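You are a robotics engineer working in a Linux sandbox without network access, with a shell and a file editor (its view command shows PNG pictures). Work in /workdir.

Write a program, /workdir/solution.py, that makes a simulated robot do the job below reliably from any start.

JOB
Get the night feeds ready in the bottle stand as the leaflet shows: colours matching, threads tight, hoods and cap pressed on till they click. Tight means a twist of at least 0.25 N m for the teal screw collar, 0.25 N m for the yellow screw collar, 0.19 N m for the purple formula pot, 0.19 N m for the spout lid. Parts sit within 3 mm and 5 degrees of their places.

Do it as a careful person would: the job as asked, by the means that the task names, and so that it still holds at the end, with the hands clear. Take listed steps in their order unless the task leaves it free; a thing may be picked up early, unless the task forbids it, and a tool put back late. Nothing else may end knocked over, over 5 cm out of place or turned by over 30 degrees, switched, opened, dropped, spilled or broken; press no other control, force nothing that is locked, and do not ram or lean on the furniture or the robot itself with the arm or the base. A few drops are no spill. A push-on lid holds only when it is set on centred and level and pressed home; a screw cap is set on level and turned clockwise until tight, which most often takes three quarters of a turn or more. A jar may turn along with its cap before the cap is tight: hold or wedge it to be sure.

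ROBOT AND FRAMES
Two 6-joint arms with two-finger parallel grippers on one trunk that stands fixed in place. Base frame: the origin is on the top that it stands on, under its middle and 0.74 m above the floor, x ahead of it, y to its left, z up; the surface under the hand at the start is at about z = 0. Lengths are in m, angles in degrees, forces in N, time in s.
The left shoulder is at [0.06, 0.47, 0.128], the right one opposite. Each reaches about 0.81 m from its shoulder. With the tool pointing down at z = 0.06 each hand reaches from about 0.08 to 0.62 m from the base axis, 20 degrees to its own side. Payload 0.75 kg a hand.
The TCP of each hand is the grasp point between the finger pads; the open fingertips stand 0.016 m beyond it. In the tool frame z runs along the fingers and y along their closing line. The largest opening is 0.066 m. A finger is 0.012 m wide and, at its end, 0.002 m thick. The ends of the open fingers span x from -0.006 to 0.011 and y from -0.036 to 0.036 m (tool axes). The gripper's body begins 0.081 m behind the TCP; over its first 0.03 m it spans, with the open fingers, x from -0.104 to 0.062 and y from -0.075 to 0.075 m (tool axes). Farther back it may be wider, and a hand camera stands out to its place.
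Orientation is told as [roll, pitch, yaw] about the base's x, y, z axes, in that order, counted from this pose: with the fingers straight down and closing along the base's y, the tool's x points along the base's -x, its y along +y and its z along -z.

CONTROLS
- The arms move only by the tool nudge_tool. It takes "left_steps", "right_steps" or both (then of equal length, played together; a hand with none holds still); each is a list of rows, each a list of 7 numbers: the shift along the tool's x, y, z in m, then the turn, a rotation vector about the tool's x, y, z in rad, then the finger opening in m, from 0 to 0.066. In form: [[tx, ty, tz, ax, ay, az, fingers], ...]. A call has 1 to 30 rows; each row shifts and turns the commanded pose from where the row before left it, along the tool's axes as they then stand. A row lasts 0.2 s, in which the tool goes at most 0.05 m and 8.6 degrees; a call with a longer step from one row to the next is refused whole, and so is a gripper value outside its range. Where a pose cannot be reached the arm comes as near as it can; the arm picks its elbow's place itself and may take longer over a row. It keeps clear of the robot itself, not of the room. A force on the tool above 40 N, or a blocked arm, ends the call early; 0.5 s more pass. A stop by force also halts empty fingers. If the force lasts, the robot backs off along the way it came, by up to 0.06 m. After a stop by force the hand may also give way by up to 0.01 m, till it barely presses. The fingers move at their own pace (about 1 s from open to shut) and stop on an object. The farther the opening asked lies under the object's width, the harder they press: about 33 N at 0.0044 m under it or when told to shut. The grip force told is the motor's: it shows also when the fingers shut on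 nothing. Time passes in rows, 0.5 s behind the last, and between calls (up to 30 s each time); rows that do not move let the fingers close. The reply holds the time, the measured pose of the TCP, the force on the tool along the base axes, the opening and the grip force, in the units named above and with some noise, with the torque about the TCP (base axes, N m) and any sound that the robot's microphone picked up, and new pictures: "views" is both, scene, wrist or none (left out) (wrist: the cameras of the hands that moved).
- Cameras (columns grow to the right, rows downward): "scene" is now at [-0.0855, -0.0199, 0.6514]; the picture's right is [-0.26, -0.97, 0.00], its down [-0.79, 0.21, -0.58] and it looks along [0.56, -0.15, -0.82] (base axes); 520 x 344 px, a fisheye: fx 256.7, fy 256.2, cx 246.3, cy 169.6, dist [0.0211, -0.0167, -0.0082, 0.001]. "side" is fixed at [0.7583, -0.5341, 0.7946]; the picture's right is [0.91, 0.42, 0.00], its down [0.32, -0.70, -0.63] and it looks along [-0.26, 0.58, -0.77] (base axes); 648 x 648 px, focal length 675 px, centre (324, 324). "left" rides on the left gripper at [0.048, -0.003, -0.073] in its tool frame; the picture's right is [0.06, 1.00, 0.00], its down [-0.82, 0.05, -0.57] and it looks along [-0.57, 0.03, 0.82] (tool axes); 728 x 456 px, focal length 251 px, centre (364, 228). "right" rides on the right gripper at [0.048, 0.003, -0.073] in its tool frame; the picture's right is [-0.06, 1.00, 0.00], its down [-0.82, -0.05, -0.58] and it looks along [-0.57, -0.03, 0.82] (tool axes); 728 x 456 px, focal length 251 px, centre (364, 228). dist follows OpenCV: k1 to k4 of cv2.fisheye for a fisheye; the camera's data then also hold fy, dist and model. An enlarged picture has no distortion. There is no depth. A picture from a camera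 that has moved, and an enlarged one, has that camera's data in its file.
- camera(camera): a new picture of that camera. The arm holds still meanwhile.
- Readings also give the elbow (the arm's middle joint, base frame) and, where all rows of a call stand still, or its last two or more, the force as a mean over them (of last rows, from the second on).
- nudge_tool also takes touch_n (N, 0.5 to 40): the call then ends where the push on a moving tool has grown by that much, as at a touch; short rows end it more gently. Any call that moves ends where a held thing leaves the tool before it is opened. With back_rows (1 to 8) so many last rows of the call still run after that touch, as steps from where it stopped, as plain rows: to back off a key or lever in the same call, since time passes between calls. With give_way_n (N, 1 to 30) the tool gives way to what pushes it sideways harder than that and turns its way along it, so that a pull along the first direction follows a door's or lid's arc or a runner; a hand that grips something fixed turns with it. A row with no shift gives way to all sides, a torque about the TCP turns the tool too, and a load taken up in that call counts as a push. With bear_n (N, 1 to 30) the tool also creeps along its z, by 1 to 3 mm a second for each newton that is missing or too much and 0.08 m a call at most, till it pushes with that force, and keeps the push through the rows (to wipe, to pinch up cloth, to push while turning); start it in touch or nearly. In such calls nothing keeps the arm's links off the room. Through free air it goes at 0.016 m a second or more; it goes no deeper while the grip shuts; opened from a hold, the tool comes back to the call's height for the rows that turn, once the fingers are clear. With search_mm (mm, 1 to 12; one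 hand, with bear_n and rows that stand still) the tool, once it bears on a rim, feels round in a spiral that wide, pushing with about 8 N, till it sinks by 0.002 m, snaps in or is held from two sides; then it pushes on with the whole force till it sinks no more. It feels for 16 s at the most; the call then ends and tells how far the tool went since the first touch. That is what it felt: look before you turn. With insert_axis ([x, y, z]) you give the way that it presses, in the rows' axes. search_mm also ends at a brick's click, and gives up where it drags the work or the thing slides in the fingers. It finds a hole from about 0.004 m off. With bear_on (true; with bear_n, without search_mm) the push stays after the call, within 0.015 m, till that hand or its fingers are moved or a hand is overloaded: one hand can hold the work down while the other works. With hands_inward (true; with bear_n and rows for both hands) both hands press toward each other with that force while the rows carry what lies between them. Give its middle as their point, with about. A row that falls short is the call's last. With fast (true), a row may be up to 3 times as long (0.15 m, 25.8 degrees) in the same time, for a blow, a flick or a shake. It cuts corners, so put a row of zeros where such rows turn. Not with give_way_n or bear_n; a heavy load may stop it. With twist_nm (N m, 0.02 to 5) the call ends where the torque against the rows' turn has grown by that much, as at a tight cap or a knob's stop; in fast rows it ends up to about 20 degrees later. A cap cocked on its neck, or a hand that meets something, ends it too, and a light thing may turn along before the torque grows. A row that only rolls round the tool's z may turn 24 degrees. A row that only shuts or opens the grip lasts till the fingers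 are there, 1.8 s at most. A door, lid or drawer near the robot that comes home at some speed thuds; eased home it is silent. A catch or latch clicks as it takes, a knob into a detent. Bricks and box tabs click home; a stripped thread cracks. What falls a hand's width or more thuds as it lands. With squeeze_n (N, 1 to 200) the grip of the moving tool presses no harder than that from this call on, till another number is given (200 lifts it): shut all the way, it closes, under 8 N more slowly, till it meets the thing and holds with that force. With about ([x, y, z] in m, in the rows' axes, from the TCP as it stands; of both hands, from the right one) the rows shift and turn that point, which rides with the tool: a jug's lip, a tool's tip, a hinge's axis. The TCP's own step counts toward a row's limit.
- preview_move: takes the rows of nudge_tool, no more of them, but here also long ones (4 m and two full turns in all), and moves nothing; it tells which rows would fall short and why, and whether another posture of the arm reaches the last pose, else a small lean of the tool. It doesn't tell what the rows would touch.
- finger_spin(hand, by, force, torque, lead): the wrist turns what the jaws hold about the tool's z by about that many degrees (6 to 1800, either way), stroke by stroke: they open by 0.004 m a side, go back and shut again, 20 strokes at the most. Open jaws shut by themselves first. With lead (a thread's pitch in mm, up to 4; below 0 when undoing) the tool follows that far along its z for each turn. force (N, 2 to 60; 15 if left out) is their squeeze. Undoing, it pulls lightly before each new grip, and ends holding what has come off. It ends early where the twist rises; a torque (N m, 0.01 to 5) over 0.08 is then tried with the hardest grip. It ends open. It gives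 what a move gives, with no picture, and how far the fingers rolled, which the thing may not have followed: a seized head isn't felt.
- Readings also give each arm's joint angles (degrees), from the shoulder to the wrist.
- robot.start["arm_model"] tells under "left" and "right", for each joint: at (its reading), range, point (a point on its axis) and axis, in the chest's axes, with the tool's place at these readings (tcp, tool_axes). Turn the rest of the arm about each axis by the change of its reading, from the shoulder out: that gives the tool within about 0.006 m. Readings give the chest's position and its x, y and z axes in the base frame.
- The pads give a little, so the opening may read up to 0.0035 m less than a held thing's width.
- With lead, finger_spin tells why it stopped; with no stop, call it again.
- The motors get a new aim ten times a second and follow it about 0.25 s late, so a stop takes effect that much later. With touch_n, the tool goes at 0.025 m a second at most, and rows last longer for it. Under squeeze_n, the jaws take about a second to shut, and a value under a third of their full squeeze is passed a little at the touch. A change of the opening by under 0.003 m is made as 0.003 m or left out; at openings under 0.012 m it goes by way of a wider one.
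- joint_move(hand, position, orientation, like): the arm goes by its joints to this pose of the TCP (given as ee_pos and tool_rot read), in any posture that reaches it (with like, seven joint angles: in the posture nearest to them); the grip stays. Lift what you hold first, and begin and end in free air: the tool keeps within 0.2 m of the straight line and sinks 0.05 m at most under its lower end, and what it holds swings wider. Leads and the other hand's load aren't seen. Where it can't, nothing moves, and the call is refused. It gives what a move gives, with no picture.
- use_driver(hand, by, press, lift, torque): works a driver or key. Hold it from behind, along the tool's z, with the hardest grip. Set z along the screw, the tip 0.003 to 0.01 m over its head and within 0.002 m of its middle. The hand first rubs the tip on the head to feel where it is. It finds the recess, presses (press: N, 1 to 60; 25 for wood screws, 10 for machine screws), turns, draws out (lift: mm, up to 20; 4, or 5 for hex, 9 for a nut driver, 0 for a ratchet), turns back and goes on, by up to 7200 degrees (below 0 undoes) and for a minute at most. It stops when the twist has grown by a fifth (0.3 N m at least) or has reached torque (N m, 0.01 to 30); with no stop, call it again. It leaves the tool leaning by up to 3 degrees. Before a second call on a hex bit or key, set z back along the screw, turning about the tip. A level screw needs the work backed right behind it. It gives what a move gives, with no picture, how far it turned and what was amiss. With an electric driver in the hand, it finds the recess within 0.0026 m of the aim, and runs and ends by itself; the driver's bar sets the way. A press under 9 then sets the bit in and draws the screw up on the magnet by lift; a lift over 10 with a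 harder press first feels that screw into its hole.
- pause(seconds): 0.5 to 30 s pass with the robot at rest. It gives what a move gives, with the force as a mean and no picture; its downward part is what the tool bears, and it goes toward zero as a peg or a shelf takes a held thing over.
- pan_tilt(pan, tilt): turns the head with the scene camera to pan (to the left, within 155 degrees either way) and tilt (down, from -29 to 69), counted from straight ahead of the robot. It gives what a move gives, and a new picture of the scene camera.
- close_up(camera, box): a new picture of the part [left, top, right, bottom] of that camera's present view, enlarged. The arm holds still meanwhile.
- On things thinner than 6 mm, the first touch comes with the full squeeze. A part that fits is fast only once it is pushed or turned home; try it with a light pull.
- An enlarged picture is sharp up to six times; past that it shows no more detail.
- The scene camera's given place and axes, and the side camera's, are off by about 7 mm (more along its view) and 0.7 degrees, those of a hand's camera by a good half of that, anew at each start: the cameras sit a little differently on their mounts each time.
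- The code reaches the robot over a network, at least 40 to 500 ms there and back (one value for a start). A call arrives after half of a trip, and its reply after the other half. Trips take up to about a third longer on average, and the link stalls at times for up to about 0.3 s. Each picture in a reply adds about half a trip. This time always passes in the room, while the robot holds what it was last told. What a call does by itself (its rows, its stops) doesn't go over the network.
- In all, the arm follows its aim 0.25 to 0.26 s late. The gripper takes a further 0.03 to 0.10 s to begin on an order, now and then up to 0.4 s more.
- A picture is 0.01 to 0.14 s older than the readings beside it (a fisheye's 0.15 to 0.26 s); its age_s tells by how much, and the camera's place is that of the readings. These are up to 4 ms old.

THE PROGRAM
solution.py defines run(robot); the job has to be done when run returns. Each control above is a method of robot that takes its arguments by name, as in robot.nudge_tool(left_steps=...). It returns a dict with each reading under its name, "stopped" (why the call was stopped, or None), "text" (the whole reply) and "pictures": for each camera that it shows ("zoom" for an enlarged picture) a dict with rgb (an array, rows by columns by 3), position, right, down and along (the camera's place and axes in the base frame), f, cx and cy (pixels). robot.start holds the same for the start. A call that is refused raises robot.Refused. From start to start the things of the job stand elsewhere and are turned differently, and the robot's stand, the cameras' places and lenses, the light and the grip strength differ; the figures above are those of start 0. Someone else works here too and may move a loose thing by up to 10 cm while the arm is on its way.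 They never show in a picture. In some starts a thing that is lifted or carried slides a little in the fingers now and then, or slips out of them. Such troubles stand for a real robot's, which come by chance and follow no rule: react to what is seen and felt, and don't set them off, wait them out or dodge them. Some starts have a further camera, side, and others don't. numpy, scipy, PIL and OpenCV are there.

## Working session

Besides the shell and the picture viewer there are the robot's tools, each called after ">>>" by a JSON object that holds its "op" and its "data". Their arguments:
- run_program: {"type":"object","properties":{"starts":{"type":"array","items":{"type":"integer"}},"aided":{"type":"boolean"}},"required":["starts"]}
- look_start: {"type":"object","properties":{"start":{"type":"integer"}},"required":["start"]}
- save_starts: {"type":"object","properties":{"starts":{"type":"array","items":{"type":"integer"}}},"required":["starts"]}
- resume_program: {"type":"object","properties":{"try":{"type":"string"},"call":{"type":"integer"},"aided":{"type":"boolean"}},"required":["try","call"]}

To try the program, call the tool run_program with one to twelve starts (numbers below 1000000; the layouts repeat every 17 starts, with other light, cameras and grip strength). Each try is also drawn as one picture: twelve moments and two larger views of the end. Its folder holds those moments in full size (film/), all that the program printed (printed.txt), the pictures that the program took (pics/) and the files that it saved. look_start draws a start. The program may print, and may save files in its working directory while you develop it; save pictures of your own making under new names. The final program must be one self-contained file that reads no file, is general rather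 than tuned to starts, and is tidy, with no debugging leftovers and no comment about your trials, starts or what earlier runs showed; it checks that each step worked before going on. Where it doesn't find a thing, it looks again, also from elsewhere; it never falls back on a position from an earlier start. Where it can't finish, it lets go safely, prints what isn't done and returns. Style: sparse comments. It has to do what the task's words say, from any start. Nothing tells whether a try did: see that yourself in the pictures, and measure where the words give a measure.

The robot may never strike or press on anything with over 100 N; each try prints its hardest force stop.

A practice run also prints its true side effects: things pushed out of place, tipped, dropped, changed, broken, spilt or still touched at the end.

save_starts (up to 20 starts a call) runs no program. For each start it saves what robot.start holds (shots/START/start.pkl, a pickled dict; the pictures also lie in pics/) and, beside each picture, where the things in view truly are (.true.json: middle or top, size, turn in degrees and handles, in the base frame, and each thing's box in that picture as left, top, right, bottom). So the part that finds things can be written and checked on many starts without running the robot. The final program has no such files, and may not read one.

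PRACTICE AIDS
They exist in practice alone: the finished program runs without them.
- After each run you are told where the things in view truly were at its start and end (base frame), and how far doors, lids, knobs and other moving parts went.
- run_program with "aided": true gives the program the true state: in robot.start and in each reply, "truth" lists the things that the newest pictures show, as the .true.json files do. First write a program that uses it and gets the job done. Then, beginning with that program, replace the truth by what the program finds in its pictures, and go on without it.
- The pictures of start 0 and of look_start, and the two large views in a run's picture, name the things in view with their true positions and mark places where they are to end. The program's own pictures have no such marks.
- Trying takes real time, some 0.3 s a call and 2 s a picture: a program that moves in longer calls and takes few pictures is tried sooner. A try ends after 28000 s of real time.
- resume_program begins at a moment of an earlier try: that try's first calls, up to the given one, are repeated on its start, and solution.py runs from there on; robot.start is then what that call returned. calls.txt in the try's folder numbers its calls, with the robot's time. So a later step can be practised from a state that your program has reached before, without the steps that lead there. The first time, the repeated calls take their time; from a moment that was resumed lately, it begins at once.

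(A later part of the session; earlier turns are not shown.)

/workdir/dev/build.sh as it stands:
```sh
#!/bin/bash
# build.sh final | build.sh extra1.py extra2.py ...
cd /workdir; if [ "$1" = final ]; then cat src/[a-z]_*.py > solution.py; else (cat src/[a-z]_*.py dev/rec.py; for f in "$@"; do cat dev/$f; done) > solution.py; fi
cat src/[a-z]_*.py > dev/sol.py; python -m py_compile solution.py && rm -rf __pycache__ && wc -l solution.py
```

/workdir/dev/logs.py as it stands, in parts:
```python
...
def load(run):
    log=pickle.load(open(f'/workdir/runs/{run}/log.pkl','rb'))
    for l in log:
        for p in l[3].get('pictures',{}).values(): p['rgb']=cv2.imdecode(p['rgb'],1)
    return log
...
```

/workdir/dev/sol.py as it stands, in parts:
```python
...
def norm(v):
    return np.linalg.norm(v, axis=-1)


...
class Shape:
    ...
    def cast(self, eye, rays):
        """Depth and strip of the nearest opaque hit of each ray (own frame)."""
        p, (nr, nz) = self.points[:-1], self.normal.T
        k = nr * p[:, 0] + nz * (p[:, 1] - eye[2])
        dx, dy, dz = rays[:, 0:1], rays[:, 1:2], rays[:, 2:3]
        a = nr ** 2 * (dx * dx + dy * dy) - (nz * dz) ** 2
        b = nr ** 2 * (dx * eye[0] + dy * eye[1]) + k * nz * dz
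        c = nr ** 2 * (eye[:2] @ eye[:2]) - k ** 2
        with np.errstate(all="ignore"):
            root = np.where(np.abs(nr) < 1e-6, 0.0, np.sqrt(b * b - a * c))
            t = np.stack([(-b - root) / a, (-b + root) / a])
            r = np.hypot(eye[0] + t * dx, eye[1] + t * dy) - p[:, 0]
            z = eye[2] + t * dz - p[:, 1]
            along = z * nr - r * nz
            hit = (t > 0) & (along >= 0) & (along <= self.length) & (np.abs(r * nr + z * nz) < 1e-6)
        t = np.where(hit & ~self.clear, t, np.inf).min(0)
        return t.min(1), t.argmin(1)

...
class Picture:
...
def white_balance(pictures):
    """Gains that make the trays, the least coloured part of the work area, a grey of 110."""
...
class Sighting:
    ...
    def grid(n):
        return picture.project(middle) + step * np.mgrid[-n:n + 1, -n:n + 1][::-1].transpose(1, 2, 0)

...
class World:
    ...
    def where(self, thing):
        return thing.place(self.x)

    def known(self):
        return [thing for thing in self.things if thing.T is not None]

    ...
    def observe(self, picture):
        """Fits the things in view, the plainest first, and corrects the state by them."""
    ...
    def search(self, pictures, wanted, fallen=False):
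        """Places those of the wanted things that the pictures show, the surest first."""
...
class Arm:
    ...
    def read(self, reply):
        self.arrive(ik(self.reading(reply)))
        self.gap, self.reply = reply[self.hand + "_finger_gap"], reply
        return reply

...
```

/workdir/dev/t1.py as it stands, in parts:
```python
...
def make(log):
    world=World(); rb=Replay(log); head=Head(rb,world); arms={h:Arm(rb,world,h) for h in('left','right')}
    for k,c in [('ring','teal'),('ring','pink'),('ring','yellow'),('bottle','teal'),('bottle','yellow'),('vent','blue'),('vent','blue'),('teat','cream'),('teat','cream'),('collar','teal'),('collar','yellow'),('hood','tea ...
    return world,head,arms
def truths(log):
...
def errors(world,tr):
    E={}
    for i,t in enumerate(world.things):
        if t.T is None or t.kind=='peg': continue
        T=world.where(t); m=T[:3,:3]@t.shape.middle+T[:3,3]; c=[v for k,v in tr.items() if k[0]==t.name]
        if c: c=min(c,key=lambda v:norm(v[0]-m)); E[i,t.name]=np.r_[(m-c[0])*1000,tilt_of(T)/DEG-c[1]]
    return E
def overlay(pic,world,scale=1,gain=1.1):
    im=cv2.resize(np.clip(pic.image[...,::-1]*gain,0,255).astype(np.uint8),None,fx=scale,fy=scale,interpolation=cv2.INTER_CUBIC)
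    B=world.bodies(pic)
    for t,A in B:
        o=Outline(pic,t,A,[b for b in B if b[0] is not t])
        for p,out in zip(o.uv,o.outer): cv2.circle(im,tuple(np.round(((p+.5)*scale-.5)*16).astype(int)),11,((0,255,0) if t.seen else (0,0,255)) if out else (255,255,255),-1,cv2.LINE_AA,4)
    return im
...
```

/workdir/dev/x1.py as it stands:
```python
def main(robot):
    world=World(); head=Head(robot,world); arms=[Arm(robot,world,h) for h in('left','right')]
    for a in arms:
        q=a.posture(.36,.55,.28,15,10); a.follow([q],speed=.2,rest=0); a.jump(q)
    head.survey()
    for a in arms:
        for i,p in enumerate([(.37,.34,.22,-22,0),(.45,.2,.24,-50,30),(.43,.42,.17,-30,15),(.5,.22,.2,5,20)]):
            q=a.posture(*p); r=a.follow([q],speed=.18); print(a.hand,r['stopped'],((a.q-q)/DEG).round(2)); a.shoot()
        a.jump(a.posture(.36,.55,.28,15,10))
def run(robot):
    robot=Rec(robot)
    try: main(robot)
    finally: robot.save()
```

View /workdir/dev/m.png

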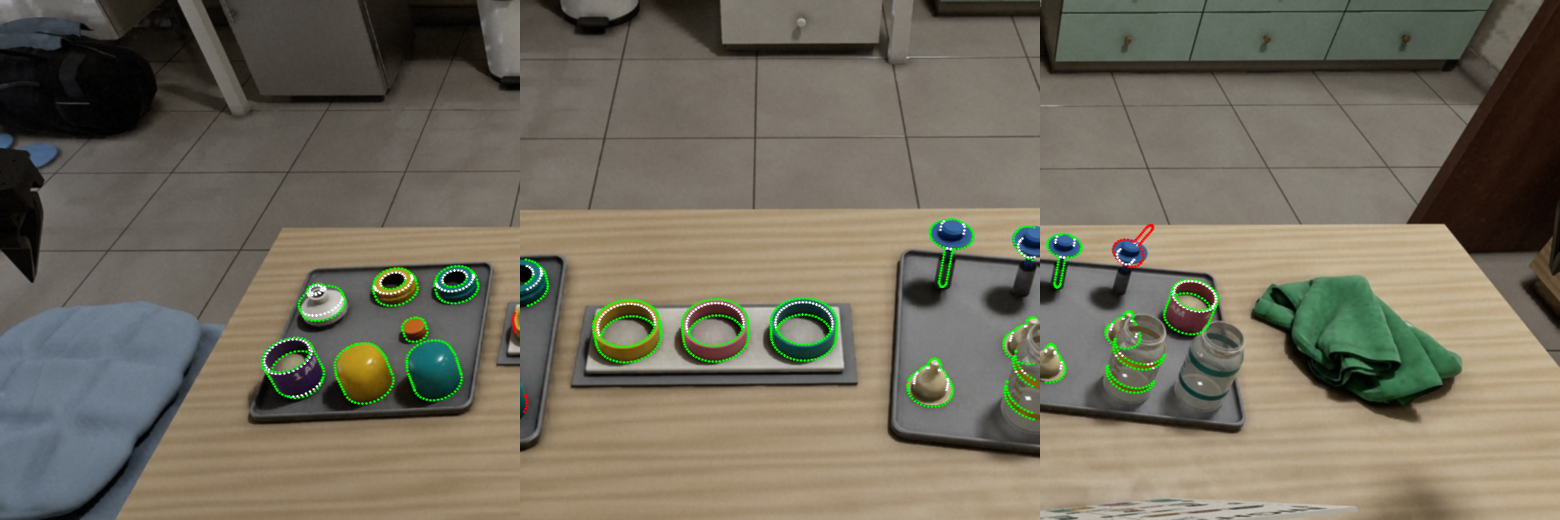

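>>> {"op": "run_program", "data": {"starts": [29,24,21,25,23,30,33,18], "aided": true}}

```text
start 29: the program ran to its end; ended at 38 s after 26 calls; force stops 0; side effects: none; picture: runs/010_start29/film.png
truly, at the start (base frame, m): bottle stand middle [0.508, 0.05, 0.018], turned 90.0 degrees; teal feeding bottle middle [0.427, -0.321, 0.054], turned 93.0 degrees; vent tube middle [0.523, -0.152, 0.018], turned -103.0 degrees; silicone teat middle [0.501, -0.238, 0.024], turned 3.0 degrees; yellow feeding bottle middle [0.409, -0.07, 0.05], turned -146.0 degrees; vent tube middle [0.597, -0.238, 0.017], turned -25.0 degrees; silicone teat middle [0.617, -0.055, 0.02], turned -50.0 degrees; pink formula pot middle [0.544, -0.316, 0.025], turned 93.0 degrees; teal screw collar middle [0.584, 0.256, 0.014], turned 1.0 degrees; teal bottle hood middle [0.428, 0.254, 0.031], turned 1.0 degrees; yellow screw collar middle [0.583, 0.336, 0.014], turned 1.0 degrees; yellow bottle hood middle [0.427, 0.334, 0.031], turned 1.0 degrees; purple formula pot middle [0.434, 0.414, 0.029], turned 91.0 degrees; spout lid middle [0.543, 0.415, 0.023], turned 91.0 degrees; spout cap middle [0.505, 0.295, 0.012], turned 1.0 degrees; night feed leaflet middle [0.174, 0.093, 0.133], turned 85.0 degrees
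truly, at the end (base frame, m): bottle stand middle [0.508, 0.05, 0.018], turned 90.0 degrees; teal feeding bottle middle [0.427, -0.321, 0.054], turned 93.0 degrees; vent tube middle [0.523, -0.152, 0.018], turned -103.0 degrees; silicone teat middle [0.501, -0.238, 0.024], turned 3.0 degrees; yellow feeding bottle middle [0.409, -0.07, 0.05], turned -146.0 degrees; vent tube middle [0.597, -0.238, 0.017], turned -25.0 degrees; silicone teat middle [0.617, -0.055, 0.02], turned -50.0 degrees; pink formula pot middle [0.544, -0.316, 0.025], turned 93.0 degrees; teal screw collar middle [0.584, 0.256, 0.014], turned 1.0 degrees; teal bottle hood middle [0.428, 0.254, 0.031], turned 1.0 degrees; yellow screw collar middle [0.583, 0.336, 0.014], turned 1.0 degrees; yellow bottle hood middle [0.427, 0.334, 0.031], turned 1.0 degrees; purple formula pot middle [0.434, 0.414, 0.029], turned 91.0 degrees; spout lid middle [0.543, 0.415, 0.023], turned 91.0 degrees; spout cap middle [0.505, 0.295, 0.012], turned 1.0 degrees; green toddler t-shirt middle [0.501, -0.52, 0.022], its own corners (two of the hem, then the upper outer ends) [[0.455, -0.464, 0.016], [0.487, -0.467, 0.001], [0.472, -0.523, 0.001], [0.604, -0.466, 0.001]], the middle of its top edge [0.516, -0.554, 0.004], 23% lying open
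left None [ 0.32 -0.01 -0.06 -0.3   0.07  0.34]
left None [ 0.16 -0.   -0.25 -0.    0.25  0.19]
left None [-0.27 -0.03 -0.03  0.35  0.   -0.52]
left None [-0.36 -0.    0.17 -0.31  0.36 -0.01]
right None [ 0.    0.32 -0.11  0.1  -0.31  0.1 ]
right None [-0.14 -0.26  0.47 -0.15 -0.05  0.18]
right None [ 0.33 -0.02  0.31 -0.17 -0.14  0.37]
right None [ 0.03 -0.23  0.13 -0.03  0.12 -0.17]

start 24: the program ran to its end; ended at 36 s after 26 calls; force stops 0; side effects: none; picture: runs/010_start24/film.png
truly, at the start (base frame, m): bottle stand middle [0.508, 0.05, 0.018], turned 90.0 degrees; teal feeding bottle middle [0.41, -0.308, 0.054], turned 79.0 degrees; vent tube middle [0.583, -0.204, 0.017], turned -112.0 degrees; silicone teat middle [0.501, -0.244, 0.024], turned -11.0 degrees; yellow feeding bottle middle [0.424, -0.23, 0.054], turned 119.0 degrees; vent tube middle [0.59, -0.122, 0.016], turned -31.0 degrees; silicone teat middle [0.468, -0.137, 0.024], turned 158.0 degrees; pink formula pot middle [0.525, -0.33, 0.025], turned 79.0 degrees; teal screw collar middle [0.606, 0.25, 0.014], turned 0.0 degrees; teal bottle hood middle [0.45, 0.25, 0.031], turned 0.0 degrees; yellow screw collar middle [0.606, 0.33, 0.014], turned 0.0 degrees; yellow bottle hood middle [0.45, 0.33, 0.031], turned 0.0 degrees; purple formula pot middle [0.458, 0.41, 0.029], turned 90.0 degrees; spout lid middle [0.567, 0.41, 0.023], turned 90.0 degrees; spout cap middle [0.528, 0.29, 0.012], turned 0.0 degrees; night feed leaflet middle [0.189, 0.006, 0.133], turned 100.0 degrees
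truly, at the end (base frame, m): bottle stand middle [0.508, 0.05, 0.018], turned 90.0 degrees; teal feeding bottle middle [0.41, -0.308, 0.054], turned 79.0 degrees; vent tube middle [0.583, -0.204, 0.017], turned -112.0 degrees; silicone teat middle [0.501, -0.244, 0.024], turned -11.0 degrees; yellow feeding bottle middle [0.424, -0.23, 0.054], turned 119.0 degrees; vent tube middle [0.59, -0.122, 0.016], turned -31.0 degrees; silicone teat middle [0.468, -0.137, 0.024], turned 158.0 degrees; pink formula pot middle [0.525, -0.33, 0.025], turned 79.0 degrees; teal screw collar middle [0.606, 0.25, 0.014], turned 0.0 degrees; teal bottle hood middle [0.45, 0.25, 0.031], turned 0.0 degrees; yellow screw collar middle [0.606, 0.33, 0.014], turned 0.0 degrees; yellow bottle hood middle [0.45, 0.33, 0.031], turned 0.0 degrees; purple formula pot middle [0.458, 0.41, 0.029], turned 90.0 degrees; spout lid middle [0.567, 0.41, 0.023], turned 90.0 degrees; spout cap middle [0.528, 0.29, 0.012], turned 0.0 degrees; green toddler t-shirt middle [0.501, -0.52, 0.022], its own corners (two of the hem, then the upper outer ends) [[0.455, -0.464, 0.016], [0.487, -0.467, 0.001], [0.472, -0.523, 0.001], [0.604, -0.466, 0.001]], the middle of its top edge [0.516, -0.554, 0.004], 23% lying open
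left None [ 0.07 -0.05 -0.31  0.    0.26 -0.03]
left None [-0.1  -0.08  0.12  0.33  0.27 -0.24]
left None [ 0.06 -0.03  0.37  0.01 -0.46  0.09]
left None [-0.28  0.05  0.23  0.08  0.05  0.03]
right None [ 0.16 -0.08  0.23 -0.01 -0.54  0.16]
right None [-0.02  0.32 -0.54 -0.12  0.71  0.25]
right None [-0.07  0.15 -0.08 -0.06  0.13 -0.14]
right None [ 0.12 -0.3   0.73  0.23 -0.23 -0.14]

start 21: the program ran to its end; ended at 40 s after 26 calls; force stops 0; side effects: none; picture: runs/010_start21/film.png
truly, at the start (base frame, m): bottle stand middle [0.533, 0.042, 0.018], turned 87.0 degrees; teal feeding bottle middle [0.448, -0.352, 0.054], turned 102.0 degrees; vent tube middle [0.606, -0.237, 0.017], turned -6.0 degrees; silicone teat middle [0.508, -0.258, 0.024], turned 12.0 degrees; yellow feeding bottle middle [0.413, -0.203, 0.054], turned 170.0 degrees; vent tube middle [0.569, -0.164, 0.045], turned 12.0 degrees; silicone teat middle [0.508, -0.19, 0.024], turned 2.0 degrees; pink formula pot middle [0.562, -0.329, 0.025], turned 102.0 degrees; teal screw collar middle [0.606, 0.25, 0.014], turned 0.0 degrees; teal bottle hood middle [0.45, 0.25, 0.031], turned 0.0 degrees; yellow screw collar middle [0.606, 0.33, 0.014], turned 0.0 degrees; yellow bottle hood middle [0.45, 0.33, 0.031], turned 0.0 degrees; purple formula pot middle [0.458, 0.41, 0.029], turned 90.0 degrees; spout lid middle [0.567, 0.41, 0.023], turned 90.0 degrees; spout cap middle [0.528, 0.29, 0.012], turned 0.0 degrees; green toddler t-shirt middle [0.501, -0.52, 0.022], its own corners (two of the hem, then the upper outer ends) [[0.455, -0.464, 0.016], [0.487, -0.467, 0.001], [0.472, -0.523, 0.001], [0.604, -0.466, 0.001]], the middle of its top edge [0.516,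 -0.554, 0.004], 23% lying open
truly, at the end (base frame, m): bottle stand middle [0.533, 0.042, 0.018], turned 87.0 degrees; teal feeding bottle middle [0.448, -0.352, 0.054], turned 102.0 degrees; vent tube middle [0.606, -0.237, 0.017], turned -6.0 degrees; silicone teat middle [0.508, -0.258, 0.024], turned 12.0 degrees; yellow feeding bottle middle [0.413, -0.203, 0.054], turned 170.0 degrees; vent tube middle [0.569, -0.164, 0.045], turned 12.0 degrees; silicone teat middle [0.508, -0.19, 0.024], turned 2.0 degrees; pink formula pot middle [0.562, -0.329, 0.025], turned 102.0 degrees; teal screw collar middle [0.606, 0.25, 0.014], turned 0.0 degrees; teal bottle hood middle [0.45, 0.25, 0.031], turned 0.0 degrees; yellow screw collar middle [0.606, 0.33, 0.014], turned 0.0 degrees; yellow bottle hood middle [0.45, 0.33, 0.031], turned 0.0 degrees; purple formula pot middle [0.458, 0.41, 0.029], turned 90.0 degrees; spout lid middle [0.567, 0.41, 0.023], turned 90.0 degrees; spout cap middle [0.528, 0.29, 0.012], turned 0.0 degrees; green toddler t-shirt middle [0.501, -0.52, 0.022], its own corners (two of the hem, then the upper outer ends) [[0.455, -0.464, 0.016], [0.487, -0.467, 0.001], [0.472, -0.523, 0.001], [0.604, -0.466, 0.001]], the middle of its top edge [0.516, -0.554, 0.004], 23% lying open
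left None [ 0.21 -0.09  0.03 -0.1   0.06 -0.09]
left None [-0.48  0.05 -0.07  0.66  0.11 -0.66]
left None [-0.13 -0.08  0.13  0.25 -0.06  0.25]
left None [-0.04  0.11  0.02 -0.05 -0.04 -0.06]
right None [ 0.29  0.1   0.6  -0.08  0.    0.6 ]
right None [-0.06 -0.34  0.6   0.01 -0.26  0.16]
right None [-0.28  0.02 -0.04  0.2   0.01 -0.26]
right None [-0.11 -0.05  0.03  0.13  0.04 -0.24]

start 25: the program ran to its end; ended at 35 s after 26 calls; force stops 0; side effects: none; picture: runs/010_start25/film.png
truly, at the start (base frame, m): bottle stand middle [0.516, 0.048, 0.018], turned 89.0 degrees; teal feeding bottle middle [0.45, -0.31, 0.054], turned 90.0 degrees; vent tube middle [0.566, -0.237, 0.017], turned 176.0 degrees; silicone teat middle [0.505, -0.212, 0.024], turned -73.0 degrees; yellow feeding bottle middle [0.369, -0.198, 0.05], turned -16.0 degrees; vent tube middle [0.617, -0.086, 0.015], turned 11.0 degrees; silicone teat middle [0.487, -0.143, 0.024], turned 171.0 degrees; pink formula pot middle [0.567, -0.31, 0.025], turned 90.0 degrees; teal screw collar middle [0.606, 0.25, 0.014], turned 0.0 degrees; teal bottle hood middle [0.45, 0.25, 0.031], turned 0.0 degrees; yellow screw collar middle [0.606, 0.33, 0.014], turned 0.0 degrees; yellow bottle hood middle [0.45, 0.33, 0.031], turned 0.0 degrees; purple formula pot middle [0.458, 0.41, 0.029], turned 90.0 degrees; spout lid middle [0.567, 0.41, 0.023], turned 90.0 degrees; spout cap middle [0.528, 0.29, 0.012], turned 0.0 degrees; night feed leaflet middle [0.186, -0.012, 0.133], turned 83.0 degrees
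truly, at the end (base frame, m): bottle stand middle [0.516, 0.048, 0.018], turned 89.0 degrees; teal feeding bottle middle [0.45, -0.31, 0.054], turned 90.0 degrees; vent tube middle [0.566, -0.237, 0.017], turned 176.0 degrees; silicone teat middle [0.505, -0.212, 0.024], turned -73.0 degrees; yellow feeding bottle middle [0.369, -0.198, 0.05], turned -16.0 degrees; vent tube middle [0.617, -0.086, 0.015], turned 11.0 degrees; silicone teat middle [0.487, -0.143, 0.024], turned 171.0 degrees; pink formula pot middle [0.567, -0.31, 0.025], turned 90.0 degrees; teal screw collar middle [0.606, 0.25, 0.014], turned 0.0 degrees; teal bottle hood middle [0.45, 0.25, 0.031], turned 0.0 degrees; yellow screw collar middle [0.606, 0.33, 0.014], turned 0.0 degrees; yellow bottle hood middle [0.45, 0.33, 0.031], turned 0.0 degrees; purple formula pot middle [0.458, 0.41, 0.029], turned 90.0 degrees; spout lid middle [0.567, 0.41, 0.023], turned 90.0 degrees; spout cap middle [0.528, 0.29, 0.012], turned 0.0 degrees; green toddler t-shirt middle [0.501, -0.52, 0.022], its own corners (two of the hem, then the upper outer ends) [[0.455, -0.464, 0.016], [0.487, -0.467, 0.001], [0.472, -0.523, 0.001], [0.604, -0.466, 0.001]], the middle of its top edge [0.516, -0.554, 0.004], 23% lying open
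left None [ 0.09 -0.09  0.25 -0.1  -0.07 -0.3 ]
left None [-0.   -0.2   0.34 -0.   -0.25 -0.24]
left None [ 0.01 -0.21  0.16  0.09 -0.1   0.15]
left None [-0.09  0.04  0.14 -0.35 -0.09  0.35]
right None [ 0.02  0.19 -0.08  0.1  -0.01  0.02]
right None [ 0.09 -0.11  0.18 -0.21 -0.25  0.18]
right None [-0.22 -0.23  0.25 -0.13  0.27 -0.45]
right None [ 0.02  0.12 -0.29  0.28  0.2  -0.28]

start 23: the program ran to its end; ended at 48 s after 26 calls; force stops 0; side effects: none; picture: runs/010_start23/film.png
truly, at the start (base frame, m): bottle stand middle [0.515, 0.041, 0.018], turned 96.0 degrees; teal feeding bottle middle [0.442, -0.34, 0.054], turned 90.0 degrees; vent tube middle [0.598, -0.261, 0.045], turned 0.0 degrees; silicone teat middle [0.52, -0.261, 0.024], turned 0.0 degrees; yellow feeding bottle middle [0.43, -0.171, 0.054], turned -17.0 degrees; vent tube middle [0.374, -0.298, 0.018], turned -119.0 degrees; silicone teat middle [0.548, -0.174, 0.024], turned -73.0 degrees; pink formula pot middle [0.559, -0.341, 0.025], turned 90.0 degrees; teal screw collar middle [0.606, 0.25, 0.014], turned 0.0 degrees; teal bottle hood middle [0.45, 0.25, 0.031], turned 0.0 degrees; yellow screw collar middle [0.606, 0.33, 0.014], turned 0.0 degrees; yellow bottle hood middle [0.45, 0.33, 0.031], turned 0.0 degrees; purple formula pot middle [0.458, 0.41, 0.029], turned 90.0 degrees; spout lid middle [0.567, 0.41, 0.023], turned 90.0 degrees; spout cap middle [0.528, 0.29, 0.012], turned 0.0 degrees; night feed leaflet middle [0.171, -0.027, 0.133], turned 91.0 degrees
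truly, at the end (base frame, m): bottle stand middle [0.515, 0.041, 0.018], turned 96.0 degrees; teal feeding bottle middle [0.442, -0.34, 0.054], turned 90.0 degrees; vent tube middle [0.598, -0.261, 0.045], turned 0.0 degrees; silicone teat middle [0.52, -0.261, 0.024], turned 0.0 degrees; yellow feeding bottle middle [0.43, -0.171, 0.054], turned -17.0 degrees; vent tube middle [0.374, -0.298, 0.018], turned -119.0 degrees; silicone teat middle [0.548, -0.174, 0.024], turned -73.0 degrees; pink formula pot middle [0.559, -0.341, 0.025], turned 90.0 degrees; teal screw collar middle [0.606, 0.25, 0.014], turned 0.0 degrees; teal bottle hood middle [0.45, 0.25, 0.031], turned 0.0 degrees; yellow screw collar middle [0.606, 0.33, 0.014], turned 0.0 degrees; yellow bottle hood middle [0.45, 0.33, 0.031], turned 0.0 degrees; purple formula pot middle [0.458, 0.41, 0.029], turned 90.0 degrees; spout lid middle [0.567, 0.41, 0.023], turned 90.0 degrees; spout cap middle [0.528, 0.29, 0.012], turned 0.0 degrees; green toddler t-shirt middle [0.501, -0.52, 0.022], its own corners (two of the hem, then the upper outer ends) [[0.455, -0.464, 0.016], [0.487, -0.467, 0.001], [0.472, -0.523, 0.001], [0.604, -0.466, 0.001]], the middle of its top edge [0.516, -0.554, 0.004], 23% lying open
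left None [ 0.01  0.02  0.23 -0.2  -0.25 -0.48]
left None [-0.06  0.09  0.02  0.31  0.1  -0.1 ]
left None [-0.07  0.16 -0.04  0.12  0.05 -0.1 ]
left None [-0.06 -0.09  0.34 -0.22 -0.31  0.33]
right None [-0.08 -0.1   0.19  0.2  -0.09  0.21]
right None [ 0.02  0.14 -0.19 -0.09  0.46  0.07]
right None [-0.15  0.19 -0.21 -0.04  0.   -0.22]
right None [ 0.21 -0.05  0.48 -0.21 -0.26 -0.03]

start 30: the program ran to its end; ended at 38 s after 26 calls; force stops 0; side effects: none; picture: runs/010_start30/film.png
truly, at the start (base frame, m): bottle stand middle [0.511, 0.052, 0.018], turned 87.0 degrees; teal feeding bottle middle [0.453, -0.341, 0.054], turned 90.0 degrees; vent tube middle [0.462, -0.168, 0.017], turned 64.0 degrees; silicone teat middle [0.531, -0.261, 0.024], turned 0.0 degrees; yellow feeding bottle middle [0.444, -0.265, 0.054], turned -21.0 degrees; vent tube middle [0.609, -0.091, 0.014], turned -159.0 degrees; silicone teat middle [0.531, -0.181, 0.024], turned 0.0 degrees; pink formula pot middle [0.57, -0.341, 0.025], turned 90.0 degrees; teal screw collar middle [0.602, 0.254, 0.014], turned 0.0 degrees; teal bottle hood middle [0.446, 0.253, 0.031], turned 0.0 degrees; yellow screw collar middle [0.602, 0.334, 0.014], turned 0.0 degrees; yellow bottle hood middle [0.446, 0.333, 0.031], turned 0.0 degrees; purple formula pot middle [0.453, 0.413, 0.029], turned 90.0 degrees; spout lid middle [0.562, 0.413, 0.023], turned 90.0 degrees; spout cap middle [0.524, 0.293, 0.012], turned 0.0 degrees; night feed leaflet middle [0.172, -0.04, 0.133], turned 86.0 degrees
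truly, at the end (base frame, m): bottle stand middle [0.511, 0.052, 0.018], turned 87.0 degrees; teal feeding bottle middle [0.453, -0.341, 0.054], turned 90.0 degrees; vent tube middle [0.462, -0.168, 0.017], turned 64.0 degrees; silicone teat middle [0.531, -0.261, 0.024], turned 0.0 degrees; yellow feeding bottle middle [0.444, -0.265, 0.054], turned -21.0 degrees; vent tube middle [0.609, -0.091, 0.014], turned -159.0 degrees; silicone teat middle [0.531, -0.181, 0.024], turned 0.0 degrees; pink formula pot middle [0.57, -0.341, 0.025], turned 90.0 degrees; teal screw collar middle [0.602, 0.254, 0.014], turned 0.0 degrees; teal bottle hood middle [0.446, 0.253, 0.031], turned 0.0 degrees; yellow screw collar middle [0.602, 0.334, 0.014], turned 0.0 degrees; yellow bottle hood middle [0.446, 0.333, 0.031], turned 0.0 degrees; purple formula pot middle [0.453, 0.413, 0.029], turned 90.0 degrees; spout lid middle [0.562, 0.413, 0.023], turned 90.0 degrees; spout cap middle [0.524, 0.293, 0.012], turned 0.0 degrees; green toddler t-shirt middle [0.501, -0.52, 0.022], its own corners (two of the hem, then the upper outer ends) [[0.455, -0.464, 0.016], [0.487, -0.467, 0.001], [0.472, -0.523, 0.001], [0.604, -0.466, 0.001]], the middle of its top edge [0.516, -0.554, 0.004], 23% lying open
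left None [-0.05 -0.17  0.73 -0.1  -0.56 -0.25]
left None [ 0.19  0.37 -0.26 -0.04  0.33  0.03]
left None [ 0.39  0.36 -0.15 -0.01 -0.1   0.6 ]
left None [-0.27 -0.18  0.05 -0.02  0.52  0.16]
right None [ 0.22  0.03  0.1   0.1  -0.13  0.32]
right None [-0.07  0.51 -0.51 -0.12 -0.04  0.09]
right None [ 0.15 -0.16  0.3  -0.13 -0.2   0.19]
right None [-0.15 -0.41  0.41  0.46  0.27 -0.28]

start 33: the program ran to its end; ended at 37 s after 26 calls; force stops 0; side effects: none; picture: runs/010_start33/film.png
truly, at the start (base frame, m): bottle stand middle [0.509, 0.102, 0.018], turned 87.0 degrees; teal feeding bottle middle [0.45, -0.26, 0.054], turned 90.0 degrees; vent tube middle [0.464, -0.089, 0.018], turned -91.0 degrees; silicone teat middle [0.528, -0.18, 0.024], turned 0.0 degrees; yellow feeding bottle middle [0.37, -0.174, 0.05], turned 98.0 degrees; vent tube middle [0.603, -0.038, 0.018], turned 134.0 degrees; silicone teat middle [0.528, -0.1, 0.024], turned 0.0 degrees; pink formula pot middle [0.567, -0.26, 0.025], turned 90.0 degrees; teal screw collar middle [0.593, 0.314, 0.014], turned 4.0 degrees; teal bottle hood middle [0.438, 0.303, 0.031], turned 4.0 degrees; yellow screw collar middle [0.588, 0.394, 0.014], turned 4.0 degrees; yellow bottle hood middle [0.432, 0.383, 0.031], turned 4.0 degrees; purple formula pot middle [0.435, 0.463, 0.029], turned 94.0 degrees; spout lid middle [0.544, 0.471, 0.023], turned 94.0 degrees; spout cap middle [0.513, 0.348, 0.012], turned 4.0 degrees; night feed leaflet middle [0.186, 0.076, 0.133], turned 86.0 degrees
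truly, at the end (base frame, m): bottle stand middle [0.509, 0.102, 0.018], turned 87.0 degrees; teal feeding bottle middle [0.45, -0.26, 0.054], turned 90.0 degrees; vent tube middle [0.464, -0.089, 0.018], turned -91.0 degrees; silicone teat middle [0.528, -0.18, 0.024], turned 0.0 degrees; yellow feeding bottle middle [0.37, -0.174, 0.05], turned 98.0 degrees; vent tube middle [0.603, -0.038, 0.018], turned 134.0 degrees; silicone teat middle [0.528, -0.1, 0.024], turned 0.0 degrees; pink formula pot middle [0.567, -0.26, 0.025], turned 90.0 degrees; teal screw collar middle [0.593, 0.314, 0.014], turned 4.0 degrees; teal bottle hood middle [0.438, 0.303, 0.031], turned 4.0 degrees; yellow screw collar middle [0.588, 0.394, 0.014], turned 4.0 degrees; yellow bottle hood middle [0.432, 0.383, 0.031], turned 4.0 degrees; purple formula pot middle [0.435, 0.463, 0.029], turned 94.0 degrees; spout lid middle [0.544, 0.471, 0.023], turned 94.0 degrees; spout cap middle [0.513, 0.348, 0.012], turned 4.0 degrees; green toddler t-shirt middle [0.501, -0.47, 0.022], its own corners (two of the hem, then the upper outer ends) [[0.455, -0.414, 0.016], [0.487, -0.417, 0.001], [0.472, -0.473, 0.001], [0.604, -0.416, 0.001]], the middle of its top edge [0.516, -0.504, 0.004], 23% lying open
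left None [-0.16  0.38 -0.21 -0.1  -0.06 -0.15]
left None [ 0.01 -0.1   0.09  0.49  0.27 -0.24]
left None [0.16 0.   0.08 0.   0.03 0.55]
left None [ 0.    0.06  0.25  0.05 -0.28 -0.17]
right None [ 0.13 -0.16  0.52  0.2  -0.37  0.42]
right None [ 0.35  0.24 -0.08 -0.52 -0.02  0.71]
right None [ 0.07  0.44 -0.49 -0.15  0.1   0.05]
right None [ 0.13 -0.17 -0.01  0.    0.18 -0.02]

start 18: the program ran to its end; ended at 35 s after 26 calls; force stops 0; side effects: none; picture: runs/010_start18/film.png
truly, at the start (base frame, m): bottle stand middle [0.508, 0.05, 0.018], turned 90.0 degrees; teal feeding bottle middle [0.45, -0.31, 0.054], turned 90.0 degrees; vent tube middle [0.606, -0.23, 0.045], turned 0.0 degrees; silicone teat middle [0.528, -0.23, 0.024], turned 0.0 degrees; yellow feeding bottle middle [0.373, -0.228, 0.05], turned -98.0 degrees; vent tube middle [0.579, -0.161, 0.017], turned -166.0 degrees; silicone teat middle [0.505, -0.149, 0.024], turned 64.0 degrees; pink formula pot middle [0.567, -0.31, 0.025], turned 90.0 degrees; teal screw collar middle [0.579, 0.247, 0.014], turned 0.0 degrees; teal bottle hood middle [0.423, 0.248, 0.031], turned 0.0 degrees; yellow screw collar middle [0.58, 0.327, 0.014], turned 0.0 degrees; yellow bottle hood middle [0.424, 0.328, 0.031], turned 0.0 degrees; purple formula pot middle [0.432, 0.408, 0.029], turned 90.0 degrees; spout lid middle [0.541, 0.407, 0.023], turned 90.0 degrees; spout cap middle [0.501, 0.288, 0.012], turned 0.0 degrees; green toddler t-shirt middle [0.501, -0.52, 0.022], its own corners (two of the hem, then the upper outer ends) [[0.455, -0.464, 0.016], [0.487, -0.467, 0.001], [0.472, -0.523, 0.001], [0.604, -0.466, 0.001]], the middle of its top edge [0.516, -0.554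, 0.004], 23% lying open
truly, at the end (base frame, m): bottle stand middle [0.508, 0.05, 0.018], turned 90.0 degrees; teal feeding bottle middle [0.45, -0.31, 0.054], turned 90.0 degrees; vent tube middle [0.606, -0.23, 0.045], turned 0.0 degrees; silicone teat middle [0.528, -0.23, 0.024], turned 0.0 degrees; yellow feeding bottle middle [0.373, -0.228, 0.05], turned -98.0 degrees; vent tube middle [0.579, -0.161, 0.017], turned -166.0 degrees; silicone teat middle [0.505, -0.149, 0.024], turned 64.0 degrees; pink formula pot middle [0.567, -0.31, 0.025], turned 90.0 degrees; teal screw collar middle [0.579, 0.247, 0.014], turned 0.0 degrees; teal bottle hood middle [0.423, 0.248, 0.031], turned 0.0 degrees; yellow screw collar middle [0.58, 0.327, 0.014], turned 0.0 degrees; yellow bottle hood middle [0.424, 0.328, 0.031], turned 0.0 degrees; purple formula pot middle [0.432, 0.408, 0.029], turned 90.0 degrees; spout lid middle [0.541, 0.407, 0.023], turned 90.0 degrees; spout cap middle [0.501, 0.288, 0.012], turned 0.0 degrees; green toddler t-shirt middle [0.501, -0.52, 0.022], its own corners (two of the hem, then the upper outer ends) [[0.455, -0.464, 0.016], [0.487, -0.467, 0.001], [0.472, -0.523, 0.001], [0.604, -0.466, 0.001]], the middle of its top edge [0.516, -0.554, 0.004], 23% lying open
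left None [ 0.33 -0.19  0.82 -0.21 -0.14 -0.26]
left None [-0.4   0.12  0.27  0.28  0.04 -0.42]
left None [-0.06  0.31 -0.44  0.22  0.03  0.21]
left None [ 0.05  0.09  0.01 -0.24  0.1   0.19]
right None [ 0.01 -0.03  0.57  0.   -0.44  0.01]
right None [ 0.11 -0.01 -0.06 -0.24  0.42  0.4 ]
right None [-0.26 -0.12  0.53  0.07 -0.38 -0.61]
right None [ 0.09 -0.14  0.37 -0.01  0.17 -0.05]
```

```bash
cd /workdir
cd src && python - <<'EOF'
s=open('b_shapes.py').read()
s=s.replace("""            r = np.hypot(eye[0] + t * dx, eye[1] + t * dy) - p[:, 0]
            z = eye[2] + t * dz - p[:, 1]
            along = z * nr - r * nz
            hit = (t > 0) & (along >= 0) & (along <= self.length) & (np.abs(r * nr + z * nz) < 1e-6)
        t = np.where(hit & ~self.clear, t, np.inf).min(0)
""","""            x, y, z = eye[0] + t * dx, eye[1] + t * dy, eye[2] + t * dz - p[:, 1]
            r = np.hypot(x, y)
            along, off = z * nr - (r - p[:, 0]) * nz, z * nz + (r - p[:, 0]) * nr
            hit = ((t > 0) & (along >= 0) & (along <= self.length) & (np.abs(off) < 1e-6)
                   & (nr * (x * dx + y * dy) + nz * dz * r < 0) & ~self.clear)
        t = np.where(hit, t, np.inf).min(0)
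""")
open('b_shapes.py','w').write(s)
EOF
cd ../dev && ./build.sh x1.py && cat > t2.py <<'EOF'
from t1 import *
from plot import grid
import sys
ims=[]
for s in (29,24,21,25,23,30,33,18):
    log=load(f'010_start{s}'); world,head,arms=make(log); tr=truths(log)
    shots=[l[3]['pictures']['zoom'] for l in log if l[1]=='close_up' and l[2]['camera']=='scene']
    head.balance=white_balance([Picture(x,head) for x in shots]); P=[Picture(x,head) for x in shots]
    t=time.time(); world.search(P,world.things); dt=time.time()-t
    for p in P: world.observe(p)
    E=errors(world,tr); med=np.median([v for v in E.values()],0)
    print(s,round(dt),P[0].f,'missing',[t.name for t in world.things if t.T is None],'low',[(t.name,round(t.score,2)) for t in world.known() if t.score<.65],'off',[(k[1],(v-med).round().tolist()) for k,v in E.items() if norm(v-med)>7])
    ims.append(overlay(P[2],world,1)[120:450,:480])
grid(ims,4,'m.png')
EOF
python t2.py
```

```text
953 solution.py
29 8 1099.8 missing [] low [('teal bottle', 0.62), ('cream teat', 0.63), ('white lid', 0.5)] off [('yellow bottle', [-6.0, -0.0, 4.0, -0.0]), ('blue vent', [1.0, -5.0, 2.0, 10.0]), ('cream teat', [-7.0, -1.0, 4.0, -0.0]), ('purple top pot', [3.0, 7.0, -3.0, 0.0]), ('white lid', [9.0, 10.0, -2.0, 5.0])]
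24 8 1099.8 missing [] low [('cream teat', 0.48)] off [('pink base pot', [5.0, -6.0, -3.0, 1.0]), ('white lid', [10.0, 14.0, -2.0, 0.0])]
21 13 1091.6 missing [] low [('blue vent', 0.59), ('white lid', 0.64)] off [('pink base pot', [3.0, -6.0, -5.0, 0.0]), ('purple top pot', [0.0, 8.0, -1.0, 0.0]), ('white lid', [11.0, 14.0, -2.0, 0.0])]
25 6 1090.4 missing [] low [('white lid', 0.63)] off [('pink base pot', [5.0, -6.0, -3.0, 1.0]), ('purple top pot', [2.0, 7.0, -4.0, 0.0]), ('white lid', [8.0, 9.0, -3.0, 5.0])]
23 6 1099.8 missing [] low [('teal bottle', 0.64), ('white lid', 0.64)] off [('pink base pot', [2.0, -5.0, -5.0, 1.0]), ('purple top pot', [4.0, 9.0, -2.0, 0.0]), ('white lid', [14.0, 14.0, -1.0, 0.0])]
30 7 1091.6 missing [] low [] off [('blue vent', [7.0, -5.0, -5.0, 2.0]), ('pink base pot', [8.0, -6.0, -3.0, 1.0]), ('white lid', [0.0, 7.0, -1.0, -0.0])]
33 6 1089.2 missing [] low [('teal bottle', 0.65), ('white lid', 0.54)] off [('blue vent', [4.0, -2.0, -7.0, 0.0]), ('blue vent', [4.0, -2.0, -7.0, -2.0]), ('teal hood', [4.0, 5.0, -4.0, -0.0]), ('purple top pot', [4.0, 8.0, -6.0, 0.0]), ('white lid', [5.0, 8.0, 0.0, 5.0])]
18 7 1092.7 missing [] low [] off [('yellow bottle', [-7.0, -1.0, 4.0, 0.0]), ('teal hood', [4.0, 6.0, -3.0, -0.0]), ('purple top pot', [3.0, 8.0, -1.0, 0.0]), ('white lid', [14.0, 14.0, -2.0, 0.0])]
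```

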